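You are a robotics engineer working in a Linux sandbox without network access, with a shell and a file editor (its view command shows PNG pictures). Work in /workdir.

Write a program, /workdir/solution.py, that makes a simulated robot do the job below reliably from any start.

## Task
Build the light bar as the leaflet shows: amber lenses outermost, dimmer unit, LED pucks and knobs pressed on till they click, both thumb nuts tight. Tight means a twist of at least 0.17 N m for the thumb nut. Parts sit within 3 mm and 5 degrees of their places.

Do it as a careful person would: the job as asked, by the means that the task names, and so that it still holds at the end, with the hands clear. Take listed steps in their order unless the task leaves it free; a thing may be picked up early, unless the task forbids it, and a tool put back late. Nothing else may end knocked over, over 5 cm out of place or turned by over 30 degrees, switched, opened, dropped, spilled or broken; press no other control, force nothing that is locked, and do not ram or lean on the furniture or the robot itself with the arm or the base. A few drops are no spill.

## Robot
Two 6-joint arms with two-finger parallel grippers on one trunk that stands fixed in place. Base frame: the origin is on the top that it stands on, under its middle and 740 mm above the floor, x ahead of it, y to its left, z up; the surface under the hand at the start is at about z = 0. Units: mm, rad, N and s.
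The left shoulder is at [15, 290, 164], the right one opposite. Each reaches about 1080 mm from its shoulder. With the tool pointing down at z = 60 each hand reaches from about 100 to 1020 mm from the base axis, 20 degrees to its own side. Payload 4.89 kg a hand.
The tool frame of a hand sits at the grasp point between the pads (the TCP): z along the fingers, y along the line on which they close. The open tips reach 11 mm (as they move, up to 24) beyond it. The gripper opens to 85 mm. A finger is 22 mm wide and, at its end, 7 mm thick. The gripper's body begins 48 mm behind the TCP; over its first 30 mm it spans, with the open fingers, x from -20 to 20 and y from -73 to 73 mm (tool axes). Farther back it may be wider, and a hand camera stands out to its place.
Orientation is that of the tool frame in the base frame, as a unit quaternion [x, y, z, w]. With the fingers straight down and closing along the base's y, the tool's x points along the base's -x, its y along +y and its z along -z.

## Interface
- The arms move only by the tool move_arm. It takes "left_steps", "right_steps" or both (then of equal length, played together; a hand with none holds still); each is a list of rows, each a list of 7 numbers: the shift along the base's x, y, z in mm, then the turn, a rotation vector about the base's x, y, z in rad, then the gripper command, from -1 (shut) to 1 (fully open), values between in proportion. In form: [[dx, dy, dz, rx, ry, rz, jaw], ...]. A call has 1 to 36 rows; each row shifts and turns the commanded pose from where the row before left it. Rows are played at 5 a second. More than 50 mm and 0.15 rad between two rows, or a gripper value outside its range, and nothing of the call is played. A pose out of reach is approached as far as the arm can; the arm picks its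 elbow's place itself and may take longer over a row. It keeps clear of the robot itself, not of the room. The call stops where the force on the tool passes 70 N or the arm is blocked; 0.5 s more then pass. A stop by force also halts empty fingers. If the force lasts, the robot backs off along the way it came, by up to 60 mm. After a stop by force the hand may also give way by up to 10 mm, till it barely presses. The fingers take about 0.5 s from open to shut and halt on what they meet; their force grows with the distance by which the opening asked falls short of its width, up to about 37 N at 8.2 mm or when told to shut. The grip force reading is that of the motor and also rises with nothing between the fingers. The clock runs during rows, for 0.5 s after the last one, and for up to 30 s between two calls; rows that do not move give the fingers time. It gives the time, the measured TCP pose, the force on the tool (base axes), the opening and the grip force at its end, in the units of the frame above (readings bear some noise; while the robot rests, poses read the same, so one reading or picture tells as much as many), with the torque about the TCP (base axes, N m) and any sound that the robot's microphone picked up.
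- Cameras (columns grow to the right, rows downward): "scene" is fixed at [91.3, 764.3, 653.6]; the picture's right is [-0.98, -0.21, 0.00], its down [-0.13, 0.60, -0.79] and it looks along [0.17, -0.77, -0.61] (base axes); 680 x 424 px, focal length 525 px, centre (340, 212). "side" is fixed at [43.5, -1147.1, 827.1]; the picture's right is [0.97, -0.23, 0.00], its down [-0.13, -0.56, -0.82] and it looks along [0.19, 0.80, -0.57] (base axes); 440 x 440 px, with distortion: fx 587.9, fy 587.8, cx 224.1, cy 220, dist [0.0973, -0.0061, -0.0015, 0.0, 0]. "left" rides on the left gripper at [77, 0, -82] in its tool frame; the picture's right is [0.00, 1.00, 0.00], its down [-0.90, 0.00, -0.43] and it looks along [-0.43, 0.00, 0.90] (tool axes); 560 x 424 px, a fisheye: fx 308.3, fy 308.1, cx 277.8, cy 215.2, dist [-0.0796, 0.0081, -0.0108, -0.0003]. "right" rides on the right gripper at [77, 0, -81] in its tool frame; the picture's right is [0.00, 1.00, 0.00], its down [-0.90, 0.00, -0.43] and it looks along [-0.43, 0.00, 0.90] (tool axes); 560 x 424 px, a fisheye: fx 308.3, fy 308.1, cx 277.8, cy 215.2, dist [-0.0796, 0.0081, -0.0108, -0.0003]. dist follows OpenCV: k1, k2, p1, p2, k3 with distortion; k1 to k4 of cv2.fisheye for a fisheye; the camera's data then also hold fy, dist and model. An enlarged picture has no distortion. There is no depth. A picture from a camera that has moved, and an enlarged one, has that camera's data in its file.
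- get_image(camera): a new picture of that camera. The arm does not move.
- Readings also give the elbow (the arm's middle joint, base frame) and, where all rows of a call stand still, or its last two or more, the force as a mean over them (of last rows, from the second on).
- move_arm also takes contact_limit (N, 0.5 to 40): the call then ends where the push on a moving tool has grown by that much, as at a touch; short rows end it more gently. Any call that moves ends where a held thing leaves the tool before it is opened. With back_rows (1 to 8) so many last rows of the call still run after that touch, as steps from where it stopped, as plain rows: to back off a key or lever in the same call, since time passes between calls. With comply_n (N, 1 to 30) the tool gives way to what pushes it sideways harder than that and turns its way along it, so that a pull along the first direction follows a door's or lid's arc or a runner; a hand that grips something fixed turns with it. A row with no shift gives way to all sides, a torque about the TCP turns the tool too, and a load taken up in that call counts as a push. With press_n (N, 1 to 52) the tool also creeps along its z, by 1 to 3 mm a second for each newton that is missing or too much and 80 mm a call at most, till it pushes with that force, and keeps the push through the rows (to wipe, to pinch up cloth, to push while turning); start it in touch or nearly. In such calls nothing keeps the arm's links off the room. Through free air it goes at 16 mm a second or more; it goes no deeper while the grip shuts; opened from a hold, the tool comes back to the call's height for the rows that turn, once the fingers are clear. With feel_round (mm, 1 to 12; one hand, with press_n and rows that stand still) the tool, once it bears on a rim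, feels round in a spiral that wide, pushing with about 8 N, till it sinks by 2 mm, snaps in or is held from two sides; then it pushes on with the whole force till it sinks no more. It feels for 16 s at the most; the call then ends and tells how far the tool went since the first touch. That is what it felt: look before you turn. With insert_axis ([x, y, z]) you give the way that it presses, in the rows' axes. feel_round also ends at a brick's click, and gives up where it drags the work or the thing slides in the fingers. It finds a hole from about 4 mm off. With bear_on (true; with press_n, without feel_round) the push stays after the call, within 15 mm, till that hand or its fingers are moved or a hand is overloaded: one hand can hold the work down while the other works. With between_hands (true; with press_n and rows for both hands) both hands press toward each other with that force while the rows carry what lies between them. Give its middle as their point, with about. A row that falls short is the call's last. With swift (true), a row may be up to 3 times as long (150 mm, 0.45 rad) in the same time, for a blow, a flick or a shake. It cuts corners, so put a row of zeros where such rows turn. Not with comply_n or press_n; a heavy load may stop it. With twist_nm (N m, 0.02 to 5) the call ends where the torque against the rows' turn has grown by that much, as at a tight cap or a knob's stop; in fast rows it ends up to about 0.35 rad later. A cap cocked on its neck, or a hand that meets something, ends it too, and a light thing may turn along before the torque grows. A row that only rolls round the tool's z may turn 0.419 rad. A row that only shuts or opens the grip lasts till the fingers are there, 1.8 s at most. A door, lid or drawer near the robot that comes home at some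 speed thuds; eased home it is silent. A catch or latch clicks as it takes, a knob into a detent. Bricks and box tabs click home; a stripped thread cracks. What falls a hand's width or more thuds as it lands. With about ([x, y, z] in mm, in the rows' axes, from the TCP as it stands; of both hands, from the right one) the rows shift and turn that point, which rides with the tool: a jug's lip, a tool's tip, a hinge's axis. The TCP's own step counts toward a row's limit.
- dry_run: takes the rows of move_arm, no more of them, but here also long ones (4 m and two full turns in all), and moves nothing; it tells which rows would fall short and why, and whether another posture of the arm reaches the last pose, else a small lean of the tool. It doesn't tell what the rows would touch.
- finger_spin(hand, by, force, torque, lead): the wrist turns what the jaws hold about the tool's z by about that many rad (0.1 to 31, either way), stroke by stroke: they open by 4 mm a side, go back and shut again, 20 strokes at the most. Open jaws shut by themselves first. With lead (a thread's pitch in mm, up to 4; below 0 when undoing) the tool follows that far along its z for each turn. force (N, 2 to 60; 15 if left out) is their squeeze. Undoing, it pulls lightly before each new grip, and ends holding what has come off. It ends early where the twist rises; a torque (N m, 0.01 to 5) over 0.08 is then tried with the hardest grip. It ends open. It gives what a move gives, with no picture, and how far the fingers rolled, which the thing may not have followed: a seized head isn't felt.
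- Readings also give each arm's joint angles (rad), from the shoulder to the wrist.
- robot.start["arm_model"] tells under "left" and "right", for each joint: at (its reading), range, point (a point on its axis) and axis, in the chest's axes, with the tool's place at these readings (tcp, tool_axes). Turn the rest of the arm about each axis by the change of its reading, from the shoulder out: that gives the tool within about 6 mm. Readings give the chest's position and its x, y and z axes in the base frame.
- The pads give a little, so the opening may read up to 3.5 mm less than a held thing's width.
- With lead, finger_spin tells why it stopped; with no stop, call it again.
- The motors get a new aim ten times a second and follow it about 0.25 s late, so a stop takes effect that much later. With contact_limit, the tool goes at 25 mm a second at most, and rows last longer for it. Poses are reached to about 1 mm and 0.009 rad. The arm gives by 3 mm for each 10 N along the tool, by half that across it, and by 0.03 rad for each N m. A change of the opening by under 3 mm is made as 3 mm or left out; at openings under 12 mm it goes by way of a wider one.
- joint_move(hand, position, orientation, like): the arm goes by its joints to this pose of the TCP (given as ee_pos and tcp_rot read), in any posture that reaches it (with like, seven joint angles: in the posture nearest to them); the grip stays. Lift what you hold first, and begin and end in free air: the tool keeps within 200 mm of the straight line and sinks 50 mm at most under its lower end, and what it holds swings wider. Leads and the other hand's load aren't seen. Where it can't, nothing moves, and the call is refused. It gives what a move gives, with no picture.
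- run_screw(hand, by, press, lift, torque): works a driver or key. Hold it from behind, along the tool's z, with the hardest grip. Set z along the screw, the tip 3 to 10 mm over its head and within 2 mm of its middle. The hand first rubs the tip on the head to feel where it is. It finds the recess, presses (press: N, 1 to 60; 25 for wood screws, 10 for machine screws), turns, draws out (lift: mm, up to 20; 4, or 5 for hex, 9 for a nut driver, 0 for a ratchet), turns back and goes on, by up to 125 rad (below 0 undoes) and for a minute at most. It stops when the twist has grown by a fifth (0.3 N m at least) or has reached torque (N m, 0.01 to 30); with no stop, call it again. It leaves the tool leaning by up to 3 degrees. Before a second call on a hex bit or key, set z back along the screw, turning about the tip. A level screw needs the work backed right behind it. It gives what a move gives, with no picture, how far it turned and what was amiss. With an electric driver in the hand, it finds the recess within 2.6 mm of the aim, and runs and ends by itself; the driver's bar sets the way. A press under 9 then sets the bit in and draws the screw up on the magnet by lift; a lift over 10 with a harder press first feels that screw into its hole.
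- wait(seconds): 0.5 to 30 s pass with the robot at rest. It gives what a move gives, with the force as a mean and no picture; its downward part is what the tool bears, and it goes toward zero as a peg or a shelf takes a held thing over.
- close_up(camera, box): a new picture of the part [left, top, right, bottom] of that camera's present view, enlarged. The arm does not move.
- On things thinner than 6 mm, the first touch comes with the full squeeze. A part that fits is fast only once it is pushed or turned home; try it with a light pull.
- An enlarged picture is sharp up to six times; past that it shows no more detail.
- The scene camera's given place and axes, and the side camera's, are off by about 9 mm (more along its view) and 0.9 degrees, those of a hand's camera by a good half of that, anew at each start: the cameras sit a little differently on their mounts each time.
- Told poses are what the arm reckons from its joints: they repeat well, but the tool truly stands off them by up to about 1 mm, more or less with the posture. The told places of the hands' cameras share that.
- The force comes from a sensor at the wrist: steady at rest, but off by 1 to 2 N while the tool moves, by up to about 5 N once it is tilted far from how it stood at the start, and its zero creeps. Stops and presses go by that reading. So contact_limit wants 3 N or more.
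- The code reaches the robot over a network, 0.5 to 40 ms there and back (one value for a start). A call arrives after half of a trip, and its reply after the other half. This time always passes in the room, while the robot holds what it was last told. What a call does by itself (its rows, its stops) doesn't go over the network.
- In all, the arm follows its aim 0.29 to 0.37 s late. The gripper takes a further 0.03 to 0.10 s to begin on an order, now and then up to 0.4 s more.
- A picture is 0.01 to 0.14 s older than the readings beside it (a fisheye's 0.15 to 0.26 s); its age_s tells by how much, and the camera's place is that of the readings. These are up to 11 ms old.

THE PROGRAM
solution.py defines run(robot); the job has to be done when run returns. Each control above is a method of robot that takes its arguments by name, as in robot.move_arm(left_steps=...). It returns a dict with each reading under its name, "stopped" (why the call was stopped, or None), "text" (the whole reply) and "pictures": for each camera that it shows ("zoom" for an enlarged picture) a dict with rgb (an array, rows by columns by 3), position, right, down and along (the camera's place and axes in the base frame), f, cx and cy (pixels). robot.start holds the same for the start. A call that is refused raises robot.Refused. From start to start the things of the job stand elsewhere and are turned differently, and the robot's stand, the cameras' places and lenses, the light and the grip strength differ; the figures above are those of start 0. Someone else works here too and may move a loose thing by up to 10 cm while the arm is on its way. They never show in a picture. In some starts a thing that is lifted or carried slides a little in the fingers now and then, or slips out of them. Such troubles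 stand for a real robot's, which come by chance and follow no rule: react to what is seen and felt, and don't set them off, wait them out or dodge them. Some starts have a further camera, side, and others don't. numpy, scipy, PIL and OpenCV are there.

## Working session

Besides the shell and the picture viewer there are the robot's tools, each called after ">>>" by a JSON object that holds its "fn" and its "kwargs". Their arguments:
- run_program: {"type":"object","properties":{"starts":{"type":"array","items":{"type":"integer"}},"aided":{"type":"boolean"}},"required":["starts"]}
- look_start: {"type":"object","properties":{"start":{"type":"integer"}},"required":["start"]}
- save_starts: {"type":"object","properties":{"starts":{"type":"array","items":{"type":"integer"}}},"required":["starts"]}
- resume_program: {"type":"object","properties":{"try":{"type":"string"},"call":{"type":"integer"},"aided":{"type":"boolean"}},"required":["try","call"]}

Start 0 reads:
time: 0.0
left_ee_pos: [550.7, 107.3, 294.0]
left_tcp_rot: [0.0, 1.0, 0.0, 0.0]
left_contact_force: [0.0, 0.0, 0.0]
left_ft_torque: [0.0, 0.0, 0.0]
left_gripper_width: 85.1
left_grasp_force: 0.0
left_joint angles: [0.335, 0.182, 0.0, 1.506, 1.689, 1.571, 0.335]
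left_elbow: [129.9, 388.0, 582.0]
right_ee_pos: [496.9, -404.7, 339.5]
right_tcp_rot: [0.0, 1.0, -0.001, -0.001]
right_contact_force: [0.0, 0.0, 0.0]
right_ft_torque: [0.0, 0.0, 0.0]
right_gripper_width: 85.1
right_grasp_force: 0.3
right_joint angles: [-0.276, -0.178, 0.0, 1.751, 1.573, 1.573, -0.276]
right_elbow: [-11.1, -393.1, 581.8]
chest position: [0.0, 0.1, 164.1]
chest axes: [[1.0, -0.0002, 0.0], [0.0002, 1.0, 0.0], [0.0, 0.0, 1.0]]
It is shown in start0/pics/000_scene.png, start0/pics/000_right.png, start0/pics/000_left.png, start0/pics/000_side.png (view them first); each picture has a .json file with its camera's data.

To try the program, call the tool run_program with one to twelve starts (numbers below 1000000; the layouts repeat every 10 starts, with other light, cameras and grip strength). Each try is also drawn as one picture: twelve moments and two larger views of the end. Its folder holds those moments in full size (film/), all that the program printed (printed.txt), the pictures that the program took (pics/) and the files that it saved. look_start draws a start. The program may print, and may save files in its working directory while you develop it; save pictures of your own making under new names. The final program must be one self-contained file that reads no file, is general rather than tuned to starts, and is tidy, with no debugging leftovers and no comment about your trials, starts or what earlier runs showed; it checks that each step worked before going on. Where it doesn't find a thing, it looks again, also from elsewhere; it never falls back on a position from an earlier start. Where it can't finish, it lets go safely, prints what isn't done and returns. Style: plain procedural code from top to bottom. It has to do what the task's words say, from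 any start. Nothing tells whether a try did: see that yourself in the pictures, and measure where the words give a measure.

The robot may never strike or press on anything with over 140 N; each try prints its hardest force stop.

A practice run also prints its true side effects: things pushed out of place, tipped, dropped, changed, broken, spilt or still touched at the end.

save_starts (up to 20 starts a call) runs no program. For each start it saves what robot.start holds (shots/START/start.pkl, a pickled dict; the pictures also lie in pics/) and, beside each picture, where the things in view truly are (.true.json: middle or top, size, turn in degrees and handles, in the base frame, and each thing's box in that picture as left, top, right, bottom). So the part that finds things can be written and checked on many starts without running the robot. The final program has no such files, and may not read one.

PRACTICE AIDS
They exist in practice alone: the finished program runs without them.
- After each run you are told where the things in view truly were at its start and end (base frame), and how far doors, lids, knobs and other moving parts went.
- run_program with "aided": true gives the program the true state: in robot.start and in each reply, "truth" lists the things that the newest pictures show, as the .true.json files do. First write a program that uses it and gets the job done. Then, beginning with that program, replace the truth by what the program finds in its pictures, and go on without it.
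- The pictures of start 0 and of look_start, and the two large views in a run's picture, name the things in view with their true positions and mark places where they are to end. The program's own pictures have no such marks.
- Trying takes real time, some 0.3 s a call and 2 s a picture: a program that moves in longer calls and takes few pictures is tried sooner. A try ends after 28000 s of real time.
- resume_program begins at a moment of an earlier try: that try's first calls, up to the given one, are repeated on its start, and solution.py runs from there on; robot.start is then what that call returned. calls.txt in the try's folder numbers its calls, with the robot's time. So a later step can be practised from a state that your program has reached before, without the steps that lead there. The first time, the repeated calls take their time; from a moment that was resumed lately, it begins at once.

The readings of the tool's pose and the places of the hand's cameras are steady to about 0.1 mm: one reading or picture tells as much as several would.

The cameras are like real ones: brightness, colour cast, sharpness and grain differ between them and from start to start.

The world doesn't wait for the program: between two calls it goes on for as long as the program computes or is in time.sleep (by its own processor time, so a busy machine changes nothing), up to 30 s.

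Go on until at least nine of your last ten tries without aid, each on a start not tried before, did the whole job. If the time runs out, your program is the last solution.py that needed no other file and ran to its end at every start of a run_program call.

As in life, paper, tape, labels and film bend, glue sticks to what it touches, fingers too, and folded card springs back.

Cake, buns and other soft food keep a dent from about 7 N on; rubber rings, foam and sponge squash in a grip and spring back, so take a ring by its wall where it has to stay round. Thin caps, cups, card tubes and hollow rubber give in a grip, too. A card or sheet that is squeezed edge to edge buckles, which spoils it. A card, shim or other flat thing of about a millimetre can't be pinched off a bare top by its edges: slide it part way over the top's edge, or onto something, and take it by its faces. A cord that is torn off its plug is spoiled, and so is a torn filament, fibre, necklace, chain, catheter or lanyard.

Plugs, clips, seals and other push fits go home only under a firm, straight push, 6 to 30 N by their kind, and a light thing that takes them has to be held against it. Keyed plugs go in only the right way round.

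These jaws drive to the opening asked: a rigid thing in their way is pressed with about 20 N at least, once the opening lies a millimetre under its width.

```bash
cd /workdir; ls -laR . | head -60; nproc; free -g; python3 -c "import cv2, numpy, scipy; print(cv2.__version__, numpy.__version__, scipy.__version__)"; python3 --version; pip list 2>/dev/null
```

```text
.:
total 16
drwxr-xr-x  4 agent agent 4096 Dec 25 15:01 .
drwxr-xr-x 22 root  root  4096 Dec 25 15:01 ..
drwxr-xr-x  2 agent agent 4096 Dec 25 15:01 pics
drwxr-xr-x  3 agent agent 4096 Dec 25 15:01 start0

./pics:
total 8
drwxr-xr-x 2 agent agent 4096 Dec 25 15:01 .
drwxr-xr-x 4 agent agent 4096 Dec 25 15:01 ..

./start0:
total 12
drwxr-xr-x 3 agent agent 4096 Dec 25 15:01 .
drwxr-xr-x 4 agent agent 4096 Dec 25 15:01 ..
drwxr-xr-x 2 agent agent 4096 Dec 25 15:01 pics

./start0/pics:
total 1452
drwxr-xr-x 2 agent agent   4096 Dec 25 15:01 .
drwxr-xr-x 3 agent agent   4096 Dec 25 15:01 ..
-rw-r--r-- 1 agent agent    272 Jan  1  1970 000_left.json
-rw-r--r-- 1 agent agent 350536 Jan  1  1970 000_left.png
-rw-r--r-- 1 agent agent    272 Jan  1  1970 000_right.json
-rw-r--r-- 1 agent agent 312001 Jan  1  1970 000_right.png
-rw-r--r-- 1 agent agent    194 Jan  1  1970 000_scene.json
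-rw-r--r-- 1 agent agent 486610 Jan  1  1970 000_scene.png
-rw-r--r-- 1 agent agent    271 Jan  1  1970 000_side.json
-rw-r--r-- 1 agent agent 306185 Jan  1  1970 000_side.png
2
               total        used        free      shared  buff/cache   available
Mem:               3           0           3           0           0           3
Swap:              0           0           0
4.12.0 2.3.5 1.16.1
Python 3.13.15
```

View /workdir/start0/pics/000_scene.png

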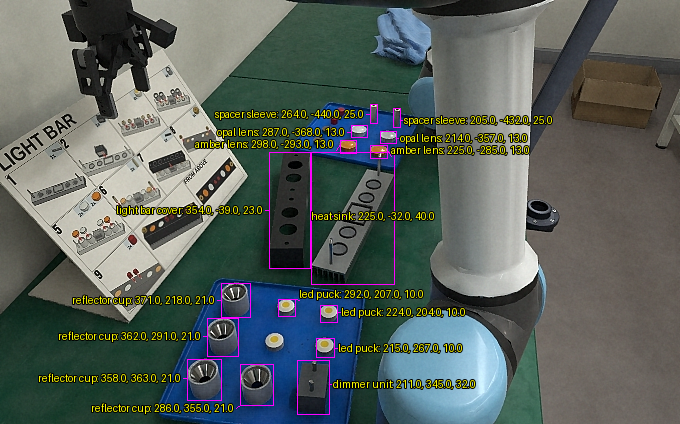

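View /workdir/start0/pics/000_right.png

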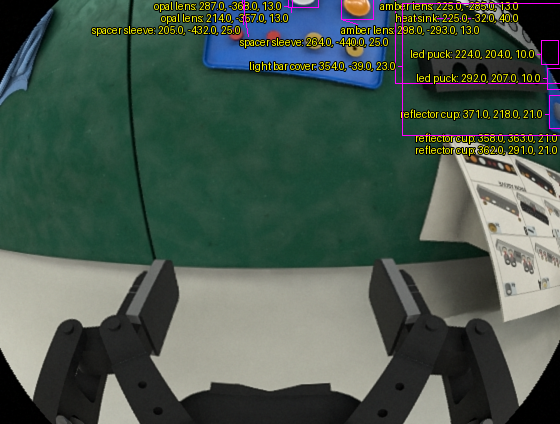

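View /workdir/start0/pics/000_left.png

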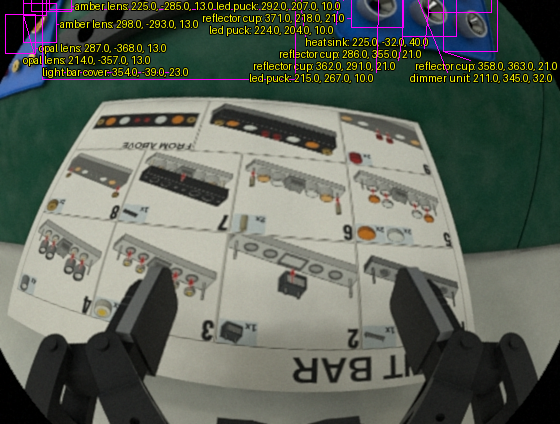

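View /workdir/start0/pics/000_side.png

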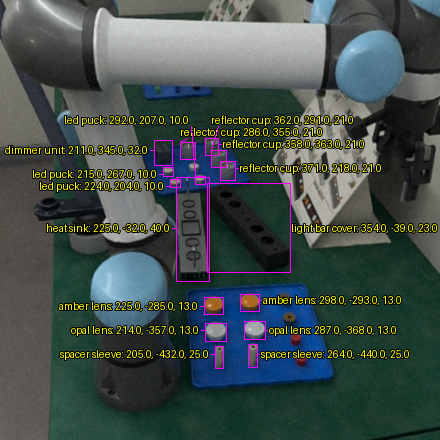

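>>> {"fn": "save_starts", "kwargs": {"starts": [0,1,2,3,4,5,6,7,8,9,10,11,12,13,14,15,16,17,18,19]}}

```text
shots/0: start.pkl, pics/000_scene.true.json, pics/000_right.true.json, pics/000_left.true.json, pics/000_side.true.json
shots/1: start.pkl, pics/000_scene.true.json, pics/000_right.true.json, pics/000_left.true.json, pics/000_side.true.json
shots/2: start.pkl, pics/000_scene.true.json, pics/000_right.true.json, pics/000_left.true.json, pics/000_side.true.json
shots/3: start.pkl, pics/000_scene.true.json, pics/000_right.true.json, pics/000_left.true.json, pics/000_side.true.json
shots/4: start.pkl, pics/000_scene.true.json, pics/000_right.true.json, pics/000_left.true.json, pics/000_side.true.json
shots/5: start.pkl, pics/000_scene.true.json, pics/000_right.true.json, pics/000_left.true.json, pics/000_side.true.json
shots/6: start.pkl, pics/000_scene.true.json, pics/000_right.true.json, pics/000_left.true.json, pics/000_side.true.json
shots/7: start.pkl, pics/000_scene.true.json, pics/000_right.true.json, pics/000_left.true.json, pics/000_side.true.json
shots/8: start.pkl, pics/000_scene.true.json, pics/000_right.true.json, pics/000_left.true.json, pics/000_side.true.json
shots/9: start.pkl, pics/000_scene.true.json, pics/000_right.true.json, pics/000_left.true.json, pics/000_side.true.json
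shots/10: start.pkl, pics/000_scene.true.json, pics/000_right.true.json, pics/000_left.true.json, pics/000_side.true.json
shots/11: start.pkl, pics/000_scene.true.json, pics/000_right.true.json, pics/000_left.true.json, pics/000_side.true.json
shots/12: start.pkl, pics/000_scene.true.json, pics/000_right.true.json, pics/000_left.true.json, pics/000_side.true.json
shots/13: start.pkl, pics/000_scene.true.json, pics/000_right.true.json, pics/000_left.true.json, pics/000_side.true.json
shots/14: start.pkl, pics/000_scene.true.json, pics/000_right.true.json, pics/000_left.true.json, pics/000_side.true.json
shots/15: start.pkl, pics/000_scene.true.json, pics/000_right.true.json, pics/000_left.true.json, pics/000_side.true.json
shots/16: start.pkl, pics/000_scene.true.json, pics/000_right.true.json, pics/000_left.true.json, pics/000_side.true.json
shots/17: start.pkl, pics/000_scene.true.json, pics/000_right.true.json, pics/000_left.true.json, pics/000_side.true.json
shots/18: start.pkl, pics/000_scene.true.json, pics/000_right.true.json, pics/000_left.true.json, pics/000_side.true.json
shots/19: start.pkl, pics/000_scene.true.json, pics/000_right.true.json, pics/000_left.true.json, pics/000_side.true.json
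```

```bash
cd /workdir; cat start0/pics/*.json; ls -R shots | head -40
```

```text
{"position": [474.0, 107.3, 375.8], "right": [0.0007, 1.0, -0.0014], "down": [0.9021, -0.0001, 0.4316], "along": [0.4316, -0.0015, -0.9021], "f": 308.3, "cx": 277.8, "cy": 215.2, "fy": 308.1, "dist": [-0.0796, 0.0081, -0.0108, -0.0003], "model": "fisheye", "age_s": 0.203}{"position": [420.2, -405.2, 421.0], "right": [0.0005, 1.0, -0.0032], "down": [0.9024, 0.0009, 0.4308], "along": [0.4308, -0.0031, -0.9024], "f": 308.3, "cx": 277.8, "cy": 215.2, "fy": 308.1, "dist": [-0.0796, 0.0081, -0.0108, -0.0003], "model": "fisheye", "age_s": 0.186}{"position": [91.3, 764.3, 653.6], "right": [-0.9776, -0.2104, 0.0], "down": [-0.1289, 0.5988, -0.7904], "along": [0.1663, -0.7727, -0.6125], "f": 525.4, "cx": 340.0, "cy": 212.0, "age_s": 0.06}{"position": [43.5, -1147.1, 827.1], "right": [0.9724, -0.2334, 0.0], "down": [-0.1339, -0.5578, -0.8191], "along": [0.1912, 0.7965, -0.5736], "f": 587.9, "cx": 224.1, "cy": 220.0, "fy": 587.8, "dist": [0.0973, -0.0061, -0.0015, 0.0, 0], "model": "radial", "age_s": 0.06}shots:
0
1
10
11
12
13
14
15
16
17
18
19
2
3
4
5
6
7
8
9

shots/0:
pics
start.pkl

shots/0/pics:
000_left.json
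000_left.png
000_left.true.json
000_right.json
000_right.png
000_right.true.json
000_scene.json
000_scene.png
000_scene.true.json
000_side.json
000_side.png
000_side.true.json
```

```bash
cd /workdir; cat shots/0/pics/000_scene.true.json; echo; python3 -c "
import pickle
s=pickle.load(open('shots/0/start.pkl','rb'))
for k,v in s.items():
    if k=='pictures':
        for c,p in v.items(): print(c,{a:(b if a!='rgb' else b.shape) for a,b in p.items()})
    else: print(k,v)
"
```

```text
{"time_s": 0.0, "things": [{"name": "heat sink", "centre": [225.0, -32.0, 40.0], "size": [312.0, 60.0, 79.0], "yaw": -97.0, "tilt": 0, "foot_top_z": [0.0, 79.0], "box": [311, 152, 394, 284]}, {"name": "reflector cup", "centre": [286.0, 355.0, 21.0], "size": [40.0, 40.0, 34.0], "yaw": -85.0, "tilt": 0, "foot_top_z": [4.0, 39.0], "box": [240, 364, 273, 405]}, {"name": "amber lens", "centre": [225.0, -285.0, 13.0], "size": [38.0, 38.0, 18.0], "yaw": -97.0, "tilt": 0, "foot_top_z": [4.0, 22.0], "box": [370, 145, 387, 158]}, {"name": "reflector cup", "centre": [358.0, 363.0, 21.0], "size": [40.0, 40.0, 34.0], "yaw": -85.0, "tilt": 0, "foot_top_z": [4.0, 39.0], "box": [187, 359, 221, 400]}, {"name": "opal lens", "centre": [287.0, -368.0, 13.0], "size": [38.0, 38.0, 18.0], "yaw": -97.0, "tilt": 0, "foot_top_z": [4.0, 22.0], "box": [351, 125, 367, 137]}, {"name": "reflector cup", "centre": [362.0, 291.0, 21.0], "size": [40.0, 40.0, 34.0], "yaw": -85.0, "tilt": 0, "foot_top_z": [4.0, 39.0], "box": [207, 318, 238, 356]}, {"name": "opal lens", "centre": [214.0, -357.0, 13.0], "size": [38.0, 38.0, 18.0], "yaw": -97.0, "tilt": 0, "foot_top_z": [4.0, 22.0], "box": [380, 131, 396, 143]}, {"name": "reflector cup", "centre": [371.0, 218.0, 21.0], "size": [40.0, 40.0, 34.0], "yaw": -85.0, "tilt": 0, "foot_top_z":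 [4.0, 39.0], "box": [221, 283, 250, 317]}, {"name": "amber lens", "centre": [298.0, -293.0, 13.0], "size": [38.0, 38.0, 18.0], "yaw": -97.0, "tilt": 0, "foot_top_z": [4.0, 22.0], "box": [340, 140, 356, 153]}, {"name": "light bar cover", "centre": [354.0, -39.0, 23.0], "size": [308.0, 56.0, 46.0], "yaw": -77.0, "tilt": 0, "foot_top_z": [0.0, 46.0], "box": [269, 152, 310, 268]}, {"name": "spacer sleeve", "centre": [205.0, -432.0, 25.0], "size": [14.0, 14.0, 43.0], "yaw": -97.0, "tilt": 0, "foot_top_z": [4.0, 47.0], "box": [393, 108, 400, 127]}, {"name": "spacer sleeve", "centre": [264.0, -440.0, 25.0], "size": [14.0, 14.0, 43.0], "yaw": -97.0, "tilt": 0, "foot_top_z": [4.0, 47.0], "box": [370, 104, 377, 123]}, {"name": "dimmer unit", "centre": [211.0, 345.0, 32.0], "size": [50.0, 36.0, 56.0], "yaw": -82.0, "tilt": 0, "foot_top_z": [4.0, 60.0], "box": [297, 360, 329, 414]}, {"name": "led puck", "centre": [215.0, 267.0, 10.0], "size": [26.0, 26.0, 12.0], "yaw": -85.0, "tilt": 0, "foot_top_z": [4.0, 17.0], "box": [316, 338, 334, 357]}, {"name": "led puck", "centre": [224.0, 204.0, 10.0], "size": [26.0, 26.0, 12.0], "yaw": -85.0, "tilt": 0, "foot_top_z": [4.0, 17.0], "box": [320, 305, 337, 322]}, {"name": "led puck", "centre": [292.0, 207.0, 10.0], "size": [26.0, 26.0, 12.0], "yaw": -85.0, "tilt": 0, "foot_top_z": [4.0, 17.0], "box": [278, 299, 295, 316]}]}
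stopped None
text time: 0.0
left_ee_pos: [550.7, 107.3, 294.0]
left_tcp_rot: [0.0, 1.0, 0.0, 0.0]
left_contact_force: [0.0, 0.0, 0.0]
left_ft_torque: [0.0, 0.0, 0.0]
left_gripper_width: 85.1
left_grasp_force: 0.0
left_joint angles: [0.335, 0.182, 0.0, 1.506, 1.689, 1.571, 0.335]
left_elbow: [129.9, 388.0, 582.0]
right_ee_pos: [496.9, -404.7, 339.5]
right_tcp_rot: [0.0, 1.0, -0.001, -0.001]
right_contact_force: [0.0, 0.0, 0.0]
right_ft_torque: [0.0, 0.0, 0.0]
right_gripper_width: 85.1
right_grasp_force: 0.3
right_joint angles: [-0.276, -0.178, 0.0, 1.751, 1.573, 1.573, -0.276]
right_elbow: [-11.1, -393.1, 581.8]
chest position: [0.0, 0.1, 164.1]
chest axes: [[1.0, -0.0002, 0.0], [0.0002, 1.0, 0.0], [0.0, 0.0, 1.0]]
time 0.0
left_ee_pos [550.7, 107.3, 294.0]
left_tcp_rot [0.0, 1.0, 0.0, 0.0]
left_contact_force [0.0, 0.0, 0.0]
left_ft_torque [0.0, 0.0, 0.0]
left_gripper_width 85.1
left_grasp_force 0.0
left_joint angles [0.335, 0.182, 0.0, 1.506, 1.689, 1.571, 0.335]
left_elbow [129.9, 388.0, 582.0]
right_ee_pos [496.9, -404.7, 339.5]
right_tcp_rot [0.0, 1.0, -0.001, -0.001]
right_contact_force [0.0, 0.0, 0.0]
right_ft_torque [0.0, 0.0, 0.0]
right_gripper_width 85.1
right_grasp_force 0.3
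right_joint angles [-0.276, -0.178, 0.0, 1.751, 1.573, 1.573, -0.276]
right_elbow [-11.1, -393.1, 581.8]
chest position [0.0, 0.1, 164.1]
chest axes [[1.0, -0.0002, 0.0], [0.0002, 1.0, 0.0], [0.0, 0.0, 1.0]]
scene {'position': array([ 91.3, 764.3, 653.6]), 'right': array([-0.9776, -0.2104,  0.    ]), 'down': array([-0.1289,  0.5988, -0.7904]), 'along': array([ 0.1663, -0.7727, -0.6125]), 'f': 525.4, 'cx': 340.0, 'cy': 212.0, 'age_s': 0.06, 'rgb': (424, 680, 3)}
right {'position': array([ 420.2, -405.2,  421. ]), 'right': array([ 5.0e-04,  1.0e+00, -3.2e-03]), 'down': array([9.024e-01, 9.000e-04, 4.308e-01]), 'along': array([ 0.4308, -0.0031, -0.9024]), 'f': 308.3, 'cx': 277.8, 'cy': 215.2, 'fy': 308.1, 'dist': array([-0.0796,  0.0081, -0.0108, -0.0003]), 'model': 'fisheye', 'age_s': 0.186, 'rgb': (424, 560, 3)}
left {'position': array([474. , 107.3, 375.8]), 'right': array([ 7.0e-04,  1.0e+00, -1.4e-03]), 'down': array([ 9.021e-01, -1.000e-04,  4.316e-01]), 'along': array([ 0.4316, -0.0015, -0.9021]), 'f': 308.3, 'cx': 277.8, 'cy': 215.2, 'fy': 308.1, 'dist': array([-0.0796,  0.0081, -0.0108, -0.0003]), 'model': 'fisheye', 'age_s': 0.203, 'rgb': (424, 560, 3)}
side {'position': array([   43.5, -1147.1,   827.1]), 'right': array([ 0.9724, -0.2334,  0.    ]), 'down': array([-0.1339, -0.5578, -0.8191]), 'along': array([ 0.1912,  0.7965, -0.5736]), 'f': 587.9, 'cx': 224.1, 'cy': 220.0, 'fy': 587.8, 'dist': array([ 0.0973, -0.0061, -0.0015,  0.    ,  0.    ]), 'model': 'radial', 'age_s': 0.06, 'rgb': (440, 440, 3)}
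arm_model {'left': {'at': [0.33475, 0.18169, 0.0, 1.50692, 1.68878, 1.5701, 0.33475], 'range': [[-2.96706, 2.96706], [-1.65806, 1.95477], [0.0, 0.0], [0.03491, 2.86234], [-1.15192, 4.76475], [-2.96706, 2.96706], [-3.05433, 3.05433]], 'point': [[60.0, 420.0, 0.0], [14.7, 289.7, 0.0], [14.7, 289.7, 0.0], [130.3, 388.2, 418.0], [497.9, 260.3, 371.9], [456.2, 140.3, 371.9], [550.7, 107.4, 272.0]], 'axis': [[0.0, 0.0, -1.0], [0.3285, 0.9445, 0.0], [0.0, 0.0, 0.0], [0.3285, 0.9445, 0.0], [-0.3285, -0.9445, 0.0], [0.9445, -0.3285, 0.0002], [0.0, 0.0007, 1.0]], 'slides': [False, False, False, False, False, False, False], 'tcp': [550.7, 107.3, 129.9], 'tool_axes': [[-1.0, -0.0001, 0.0], [-0.0001, 1.0, -0.0007], [0.0, -0.0007, -1.0]]}, 'right': {'at': [-0.27541, -0.17872, 0.0, 1.75126, 1.57219, 1.57324, -0.27576], 'range': [[-2.96706, 2.96706], [-1.65806, 1.95477], [0.0, 0.0], [0.03491, 2.86234], [-1.15192, 4.76475], [-2.96706, 2.96706], [-3.05433, 3.05433]], 'point': [[60.0, -420.0, 0.0], [97.5, -287.2, 0.0], [97.5, -287.2, 0.0], [-10.8, -392.7, 418.3], [366.4, -499.3, 417.6], [401.0, -377.1, 417.6], [497.1, -404.5, 317.5]], 'axis': [[0.0, 0.0, 1.0], [0.2719, 0.9623, 0.0], [0.0, 0.0, 0.0], [0.2719, 0.9623, 0.0], [-0.2719, -0.9623, 0.0], [-0.9623, 0.2719, 0.0003], [-0.0009, -0.0022, -1.0]], 'slides': [False, False, False, False, False, False, False], 'tcp': [497.0, -404.8, 175.5], 'tool_axes': [[-1.0, -0.0004, 0.0009], [-0.0004, 1.0, -0.0022], [-0.0009, -0.0022, -1.0]]}}
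```

```bash
cd /workdir; mkdir -p v; python3 -c "
import cv2, numpy as np
ims=[cv2.imread(f'shots/{i}/pics/000_scene.png') for i in range(10)]
print([i.shape for i in ims])
cv2.imwrite('v/a.png',np.vstack([np.hstack(ims[0:2]),np.hstack(ims[2:4]),np.hstack(ims[4:6])]))
cv2.imwrite('v/b.png',np.vstack([np.hstack(ims[6:8]),np.hstack(ims[8:10])]))
"
```

```text
[(424, 680, 3), (424, 680, 3), (424, 680, 3), (424, 680, 3), (424, 680, 3), (424, 680, 3), (424, 680, 3), (424, 680, 3), (424, 680, 3), (424, 680, 3)]
```

View /workdir/v/a.png

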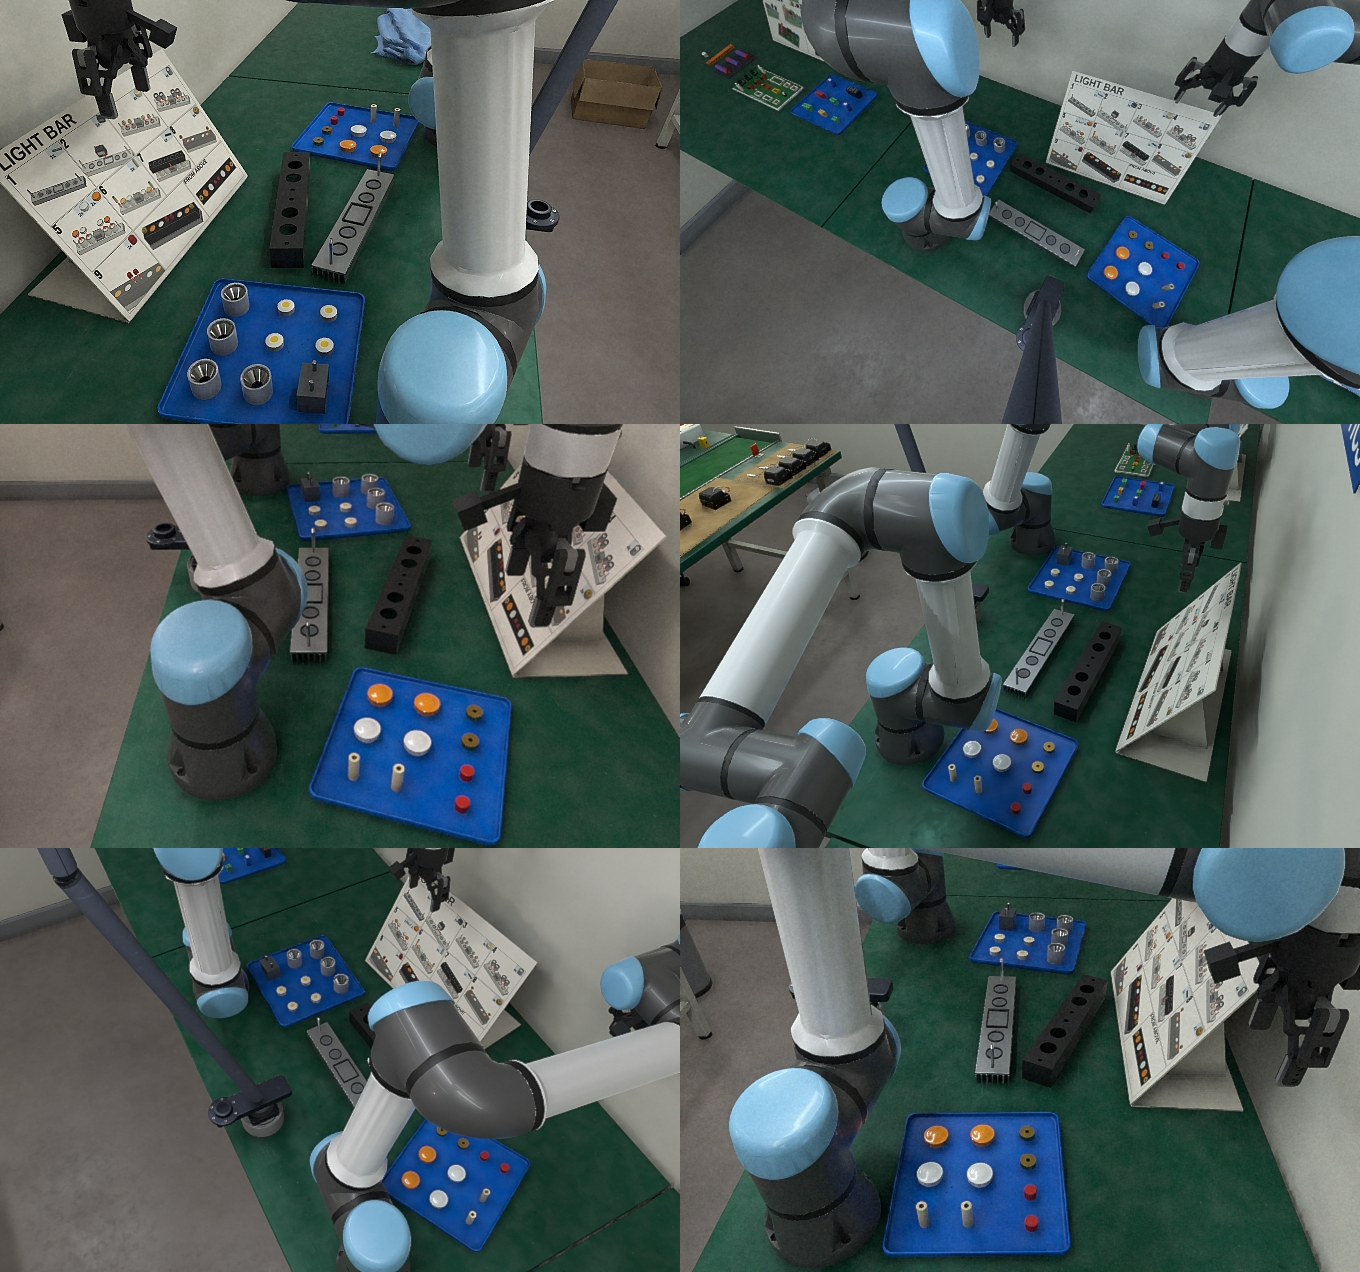

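View /workdir/v/b.png

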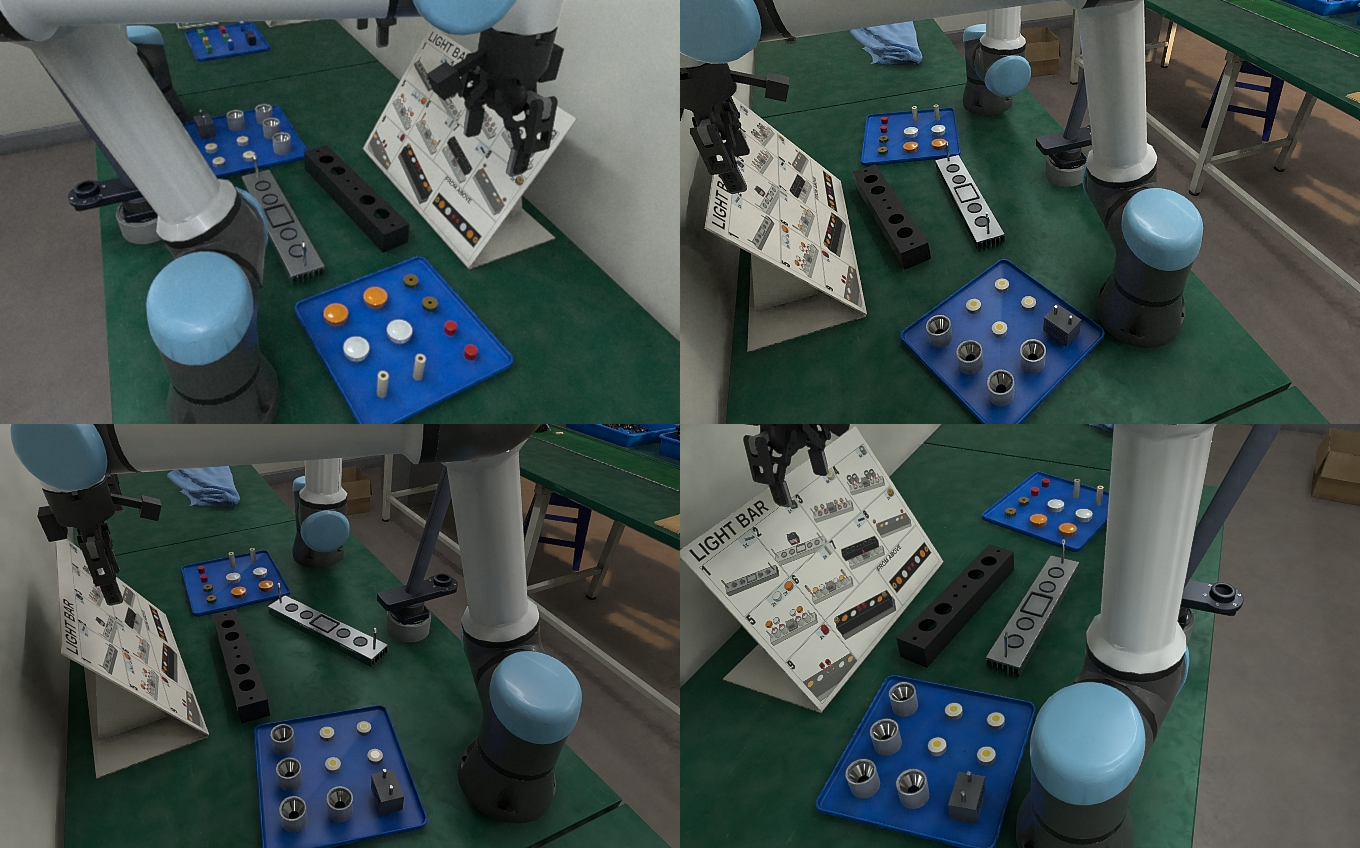

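```bash
cd /workdir; python3 -c "
import json,glob,pickle
for i in range(10):
    T={}
    for f in glob.glob(f'shots/{i}/pics/*.true.json'):
        for t in json.load(open(f))['things']:
            T[(t['name'],tuple(t['centre']))]=t
    s=pickle.load(open(f'shots/{i}/start.pkl','rb'))
    print('---',i,s['left_ee_pos'],s['right_ee_pos'],s['left_tcp_rot'],s['right_tcp_rot'], s['chest position'], [k for k in s if isinstance(s[k],dict)])
    by={}
    for (n,c),t in sorted(T.items()):
        by.setdefault(n,[]).append((int(c[0]),int(c[1]),int(t['yaw'])))
    for n in by: print('  ',n,by[n], [t['size'] for k,t in T.items() if k[0]==n][0] if i==2 else '')
"
```

```text
--- 0 [550.7, 107.3, 294.0] [496.9, -404.7, 339.5] [0.0, 1.0, 0.0, 0.0] [0.0, 1.0, -0.001, -0.001] [0.0, 0.1, 164.1] ['pictures', 'arm_model']
   amber lens [(225, -285, -97), (298, -293, -97)] 
   dimmer unit [(211, 345, -82)] 
   heat sink [(225, -32, -97)] 
   led puck [(215, 267, -85), (224, 204, -85), (292, 207, -85)] 
   light bar cover [(354, -39, -77)] 
   opal lens [(214, -357, -97), (287, -368, -97)] 
   reflector cup [(286, 355, -85), (358, 363, -85), (362, 291, -85), (371, 218, -85)] 
   spacer sleeve [(205, -432, -97), (264, -440, -97)] 
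--- 1 [631.7, 451.3, 270.6] [546.7, -126.6, 338.6] [0.001, 1.0, 0.0, 0.0] [0.0, 1.0, 0.0, 0.0] [-0.2, 0.0, 163.9] ['pictures', 'arm_model']
   amber lens [(184, -138, -101), (256, -150, -101)] 
   dimmer unit [(284, 505, -86)] 
   heat sink [(197, 114, -96)] 
   led puck [(283, 426, -89), (288, 363, -89), (356, 362, -89)] 
   light bar cover [(382, 133, -95)] 
   opal lens [(168, -208, -101), (241, -224, -101)] 
   reflector cup [(359, 510, -89), (431, 441, -89), (431, 513, -89), (435, 368, -89)] 
   spacer sleeve [(154, -283, -101), (213, -294, -101)] 
--- 2 [470.6, -57.0, 248.4] [429.6, -425.8, 286.1] [0.002, 1.0, 0.001, 0.001] [0.001, 1.0, 0.0, 0.0] [-0.1, 0.0, 163.9] ['pictures', 'arm_model']
   amber lens [(291, -327, -109), (361, -349, -109)] [38.0, 38.0, 18.0]
   dimmer unit [(187, 329, -79)] [50.0, 36.0, 56.0]
   heat sink [(187, -82, 88)] [312.0, 60.0, 79.0]
   led puck [(196, 252, -82), (209, 189, -82), (277, 197, -82)] [26.0, 26.0, 12.0]
   light bar cover [(356, -71, 70)] [308.0, 56.0, 46.0]
   opal lens [(266, -395, -109), (336, -421, -109)] [38.0, 38.0, 18.0]
   reflector cup [(261, 344, -82), (332, 357, -82), (341, 285, -82), (354, 214, -82)] [40.0, 40.0, 34.0]
   spacer sleeve [(242, -467, -109), (299, -486, -109)] [14.0, 14.0, 43.0]
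--- 3 [559.6, -42.7, 302.7] [251.2, -910.0, 250.3] [0.0, 1.0, 0.0, 0.0] [0.0, 1.0, -0.001, 0.0] [0.0, 0.0, 164.0] ['pictures', 'arm_model']
   amber lens [(219, -342, -97), (292, -349, -97)] 
   dimmer unit [(190, 348, -90)] 
   heat sink [(251, -71, -96)] 
   led puck [(184, 270, -93), (185, 206, -93), (253, 201, -93)] 
   light bar cover [(387, -102, -96)] 
   opal lens [(208, -413, -97), (281, -424, -97)] 
   reflector cup [(266, 349, -93), (332, 202, -93), (332, 275, -93), (338, 347, -93)] 
   spacer sleeve [(199, -489, -97), (258, -496, -97)] 
--- 4 [527.6, 189.0, 312.2] [672.6, -347.5, 285.0] [0.0, 1.0, 0.0, -0.002] [0.0, 1.0, 0.0, 0.0] [0.0, 0.0, 164.3] ['pictures', 'arm_model']
   amber lens [(223, -301, -64), (288, -267, -64)] 
   dimmer unit [(202, 406, -87)] 
   heat sink [(229, 11, -89)] 
   led puck [(199, 328, -90), (203, 264, -90), (271, 262, -90)] 
   light bar cover [(356, 5, -86)] 
   opal lens [(253, -366, -64), (321, -335, -64)] 
   reflector cup [(278, 410, -90), (348, 340, -90), (350, 267, -90), (350, 412, -90)] 
   spacer sleeve [(287, -434, -64), (341, -408, -64)] 
--- 5 [540.3, 149.5, 300.3] [596.4, -383.1, 306.6] [0.0, 1.0, -0.001, 0.0] [0.0, 1.0, -0.001, 0.0] [0.1, -0.0, 163.9] ['pictures', 'arm_model']
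   amber lens [(195, -278, -87), (268, -272, -87)] 
   dimmer unit [(269, 444, -97)] 
   heat sink [(272, 18, -90)] 
   led puck [(246, 304, -100), (253, 368, -100), (313, 290, -100)] 
   light bar cover [(412, 6, -113)] 
   opal lens [(197, -350, -87), (271, -348, -87)] 
   reflector cup [(345, 435, -100), (391, 281, -100), (401, 354, -100), (416, 424, -100)] 
   spacer sleeve [(201, -426, -87), (261, -423, -87)] 
--- 6 [473.8, 31.7, 302.5] [433.8, -415.1, 326.5] [0.0, 1.0, 0.0, 0.001] [0.0, 1.0, 0.0, -0.001] [0.1, 0.0, 164.1] ['pictures', 'arm_model']
   amber lens [(254, -344, -84), (327, -335, -84)] 
   dimmer unit [(164, 296, -86)] 
   heat sink [(235, -91, -88)] 
   led puck [(163, 218, -89), (168, 154, -89), (236, 152, -89)] 
   light bar cover [(392, -77, -81)] 
   opal lens [(259, -416, -84), (333, -411, -84)] 
   reflector cup [(240, 300, -89), (311, 231, -89), (312, 303, -89), (315, 158, -89)] 
   spacer sleeve [(267, -492, -84), (326, -486, -84)] 
--- 7 [610.6, 195.9, 311.6] [531.1, -281.6, 326.0] [0.0, 1.0, 0.0, 0.0] [0.001, 1.0, 0.0, 0.0] [0.1, -0.0, 164.0] ['pictures', 'arm_model']
   amber lens [(259, -229, -101), (331, -242, -101)] 
   dimmer unit [(209, 411, -63)] 
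   heat sink [(255, 12, -89)] 
   led puck [(239, 339, -66), (269, 282, -66), (332, 308, -66)] 
   light bar cover [(429, 10, 100)] 
   opal lens [(243, -300, -101), (315, -316, -101)] 
   reflector cup [(277, 445, -66), (342, 477, -66), (369, 410, -66), (402, 345, -66)] 
   spacer sleeve [(227, -374, -101), (286, -386, -101)] 
--- 8 [559.2, 47.8, 307.9] [541.5, -398.8, 264.7] [0.0, 1.0, 0.0, 0.0] [0.0, 1.0, -0.001, 0.0] [-0.1, -0.3, 163.9] ['pictures', 'arm_model']
   amber lens [(253, -302, -92), (326, -302, -92)] 
   dimmer unit [(255, 372, -99)] 
   heat sink [(181, -70, 117)] 
   led puck [(227, 233, -102), (236, 296, -102), (293, 217, -102)] 
   light bar cover [(392, -32, -93)] 
   opal lens [(249, -374, -92), (323, -378, -92)] 
   reflector cup [(330, 360, -102), (371, 205, -102), (384, 277, -102), (401, 347, -102)] 
   spacer sleeve [(246, -450, -92), (306, -452, -92)] 
--- 9 [531.2, 181.1, 302.7] [507.0, -240.7, 296.7] [0.0, 1.0, 0.0, 0.0] [0.0, 1.0, 0.0, -0.001] [0.2, 0.0, 164.1] ['pictures', 'arm_model']
   amber lens [(236, -255, -105), (307, -272, -105)] 
   dimmer unit [(205, 425, -84)] 
   heat sink [(227, 21, -95)] 
   led puck [(207, 347, -87), (215, 284, -87), (283, 285, -87)] 
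   light bar cover [(364, 49, -100)] 
   opal lens [(216, -324, -105), (287, -345, -105)] 
   reflector cup [(280, 434, -87), (352, 440, -87), (354, 368, -87), (361, 295, -87)] 
   spacer sleeve [(197, -398, -105), (255, -413, -105)] 
```

```bash
cd /workdir; cat > solution.py <<'EOF'
import numpy as np, cv2, pickle
def run(robot):
    r=robot.get_image(camera='left')
    print(r.keys()); print(r['text'])
    for i,b in enumerate([[0,60,200,260],[140,60,340,260],[280,60,480,260],[0,200,200,400],[140,200,340,400],[280,200,480,400]]):
        r=robot.close_up(camera='left',box=b)
        p=r['pictures']['zoom']
        print({k:(v if k!='rgb' else v.shape) for k,v in p.items()})
    print(r['text'])
    for b in [[0,50,250,330]]:
        r=robot.close_up(camera='scene',box=b)
EOF
```

```text
(no output)
```

>>> {"fn": "run_program", "kwargs": {"starts": [0], "aided": true}}

```text
start 0: the program ran to its end; ended at 0 s after 8 calls; force stops 0; side effects: none; picture: runs/002_start0/film.png
truly, at the start (base frame, mm): heat sink middle [225.0, -32.0, 40.0], turned -97.0 degrees; reflector cup middle [286.0, 355.0, 21.0], turned -85.0 degrees; amber lens middle [225.0, -285.0, 13.0], turned -97.0 degrees; reflector cup middle [358.0, 363.0, 21.0], turned -85.0 degrees; opal lens middle [287.0, -368.0, 13.0], turned -97.0 degrees; reflector cup middle [362.0, 291.0, 21.0], turned -85.0 degrees; opal lens middle [214.0, -357.0, 13.0], turned -97.0 degrees; reflector cup middle [371.0, 218.0, 21.0], turned -85.0 degrees; amber lens middle [298.0, -293.0, 13.0], turned -97.0 degrees; light bar cover middle [354.0, -39.0, 23.0], turned -77.0 degrees; spacer sleeve middle [205.0, -432.0, 25.0], turned -97.0 degrees; spacer sleeve middle [264.0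, -440.0, 25.0], turned -97.0 degrees; dimmer unit middle [211.0, 345.0, 32.0], turned -82.0 degrees; led puck middle [215.0, 267.0, 10.0], turned -85.0 degrees; led puck middle [224.0, 204.0, 10.0], turned -85.0 degrees; led puck middle [292.0, 207.0, 10.0], turned -85.0 degrees
truly, at the end (base frame, mm): heat sink middle [225.0, -32.0, 40.0], turned -97.0 degrees; reflector cup middle [286.0, 355.0, 21.0], turned -85.0 degrees; amber lens middle [225.0, -285.0, 13.0], turned -97.0 degrees; reflector cup middle [358.0, 363.0, 21.0], turned -85.0 degrees; opal lens middle [287.0, -368.0, 13.0], turned -97.0 degrees; reflector cup middle [362.0, 291.0, 21.0], turned -85.0 degrees; opal lens middle [214.0, -357.0, 13.0], turned -97.0 degrees; reflector cup middle [371.0, 218.0, 21.0], turned -85.0 degrees; amber lens middle [298.0, -293.0, 13.0], turned -97.0 degrees; light bar cover middle [354.0, -39.0, 23.0], turned -77.0 degrees; spacer sleeve middle [205.0, -432.0, 25.0], turned -97.0 degrees; spacer sleeve middle [264.0, -440.0, 25.0], turned -97.0 degrees; dimmer unit middle [211.0, 345.0, 32.0], turned -82.0 degrees; led puck middle [215.0, 267.0, 10.0], turned -85.0 degrees; led puck middle [224.0, 204.0, 10.0], turned -85.0 degrees; led puck middle [292.0, 207.0, 10.0], turned -85.0 degrees
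dict_keys(['stopped', 'text', 'taken', 'truth', 'pictures'])
taken
{'position': array([474. , 107.4, 375.8]), 'right': array([ 6.0e-04,  1.0e+00, -1.8e-03]), 'down': array([9.021e-01, 1.000e-04, 4.316e-01]), 'along': array([ 0.4316, -0.0019, -0.9021]), 'f': 234.4, 'cx': 502.4, 'cy': 502.4, 'age_s': 0.207, 'rgb': (560, 560, 3)}
{'position': array([474. , 107.4, 375.8]), 'right': array([ 6.0e-04,  1.0e+00, -1.8e-03]), 'down': array([9.021e-01, 2.000e-04, 4.316e-01]), 'along': array([ 0.4316, -0.0019, -0.9021]), 'f': 708.1, 'cx': 396.1, 'cy': 446.2, 'age_s': 0.227, 'rgb': (560, 560, 3)}
{'position': array([474. , 107.4, 375.8]), 'right': array([ 6.0e-04,  1.0e+00, -1.8e-03]), 'down': array([9.021e-01, 2.000e-04, 4.316e-01]), 'along': array([ 0.4316, -0.0019, -0.9021]), 'f': 586.1, 'cx': -4.5, 'cy': 443.3, 'age_s': 0.204, 'rgb': (560, 560, 3)}
{'position': array([474. , 107.4, 375.8]), 'right': array([ 6.0e-04,  1.0e+00, -1.8e-03]), 'down': array([9.021e-01, 2.000e-04, 4.316e-01]), 'along': array([ 0.4316, -0.0019, -0.9021]), 'f': 251.6, 'cx': 539.3, 'cy': 20.3, 'age_s': 0.224, 'rgb': (560, 560, 3)}
{'position': array([474. , 107.4, 375.8]), 'right': array([ 5.0e-04,  1.0e+00, -1.8e-03]), 'down': array([9.021e-01, 2.000e-04, 4.316e-01]), 'along': array([ 0.4316, -0.0018, -0.9021]), 'f': 653.2, 'cx': 395.3, 'cy': 35.1, 'age_s': 0.21, 'rgb': (560, 560, 3)}
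{'position': array([474. , 107.4, 375.8]), 'right': array([ 5.0e-04,  1.0e+00, -1.8e-03]), 'down': array([9.021e-01, 2.000e-04, 4.316e-01]), 'along': array([ 0.4316, -0.0018, -0.9021]), 'f': 533.7, 'cx': -4.1, 'cy': 38.2, 'age_s': 0.197, 'rgb': (560, 560, 3)}
1.73 times; it has an f, cx and cy of its own
```

```bash
cd /workdir; ls -R runs | head -60; cat runs/002_start0/calls.txt; python3 -c "
import cv2, numpy as np,glob
fs=sorted(glob.glob('runs/002_start0/pics/*zoom*.png'))
ims=[cv2.imread(f) for f in fs]
print([i.shape for i in ims])
cv2.imwrite('v/a.png',cv2.rotate(np.vstack([np.hstack(ims[0:3]),np.hstack(ims[3:6])]),cv2.ROTATE_180))
cv2.imwrite('v/b.png',ims[6])
"
```

```text
runs:
002_start0

runs/002_start0:
calls.txt
film
film.png
pics
printed.txt
solution.py

runs/002_start0/film:
00_0s.png
01_0s.png
02_0s.png
03_0s.png
04_0s.png
05_0s.png
06_0s.png
07_0s.png
08_0s.png
09_0s.png
10_0s.png
11_0s.png

runs/002_start0/pics:
000_left.json
000_left.png
000_right.json
000_right.png
000_scene.json
000_scene.png
000_side.json
000_side.png
001_left.json
001_left.png
002_zoom.json
002_zoom.png
003_zoom.json
003_zoom.png
004_zoom.json
004_zoom.png
005_zoom.json
005_zoom.png
006_zoom.json
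006_zoom.png
007_zoom.json
007_zoom.png
008_zoom.json
008_zoom.png
1 0.1 s get_image
2 0.1 s close_up
3 0.1 s close_up
4 0.1 s close_up
5 0.1 s close_up
6 0.1 s close_up
7 0.2 s close_up
8 0.2 s close_up
[(560, 560, 3), (560, 560, 3), (560, 560, 3), (560, 560, 3), (560, 560, 3), (560, 560, 3), (424, 680, 3)]
```

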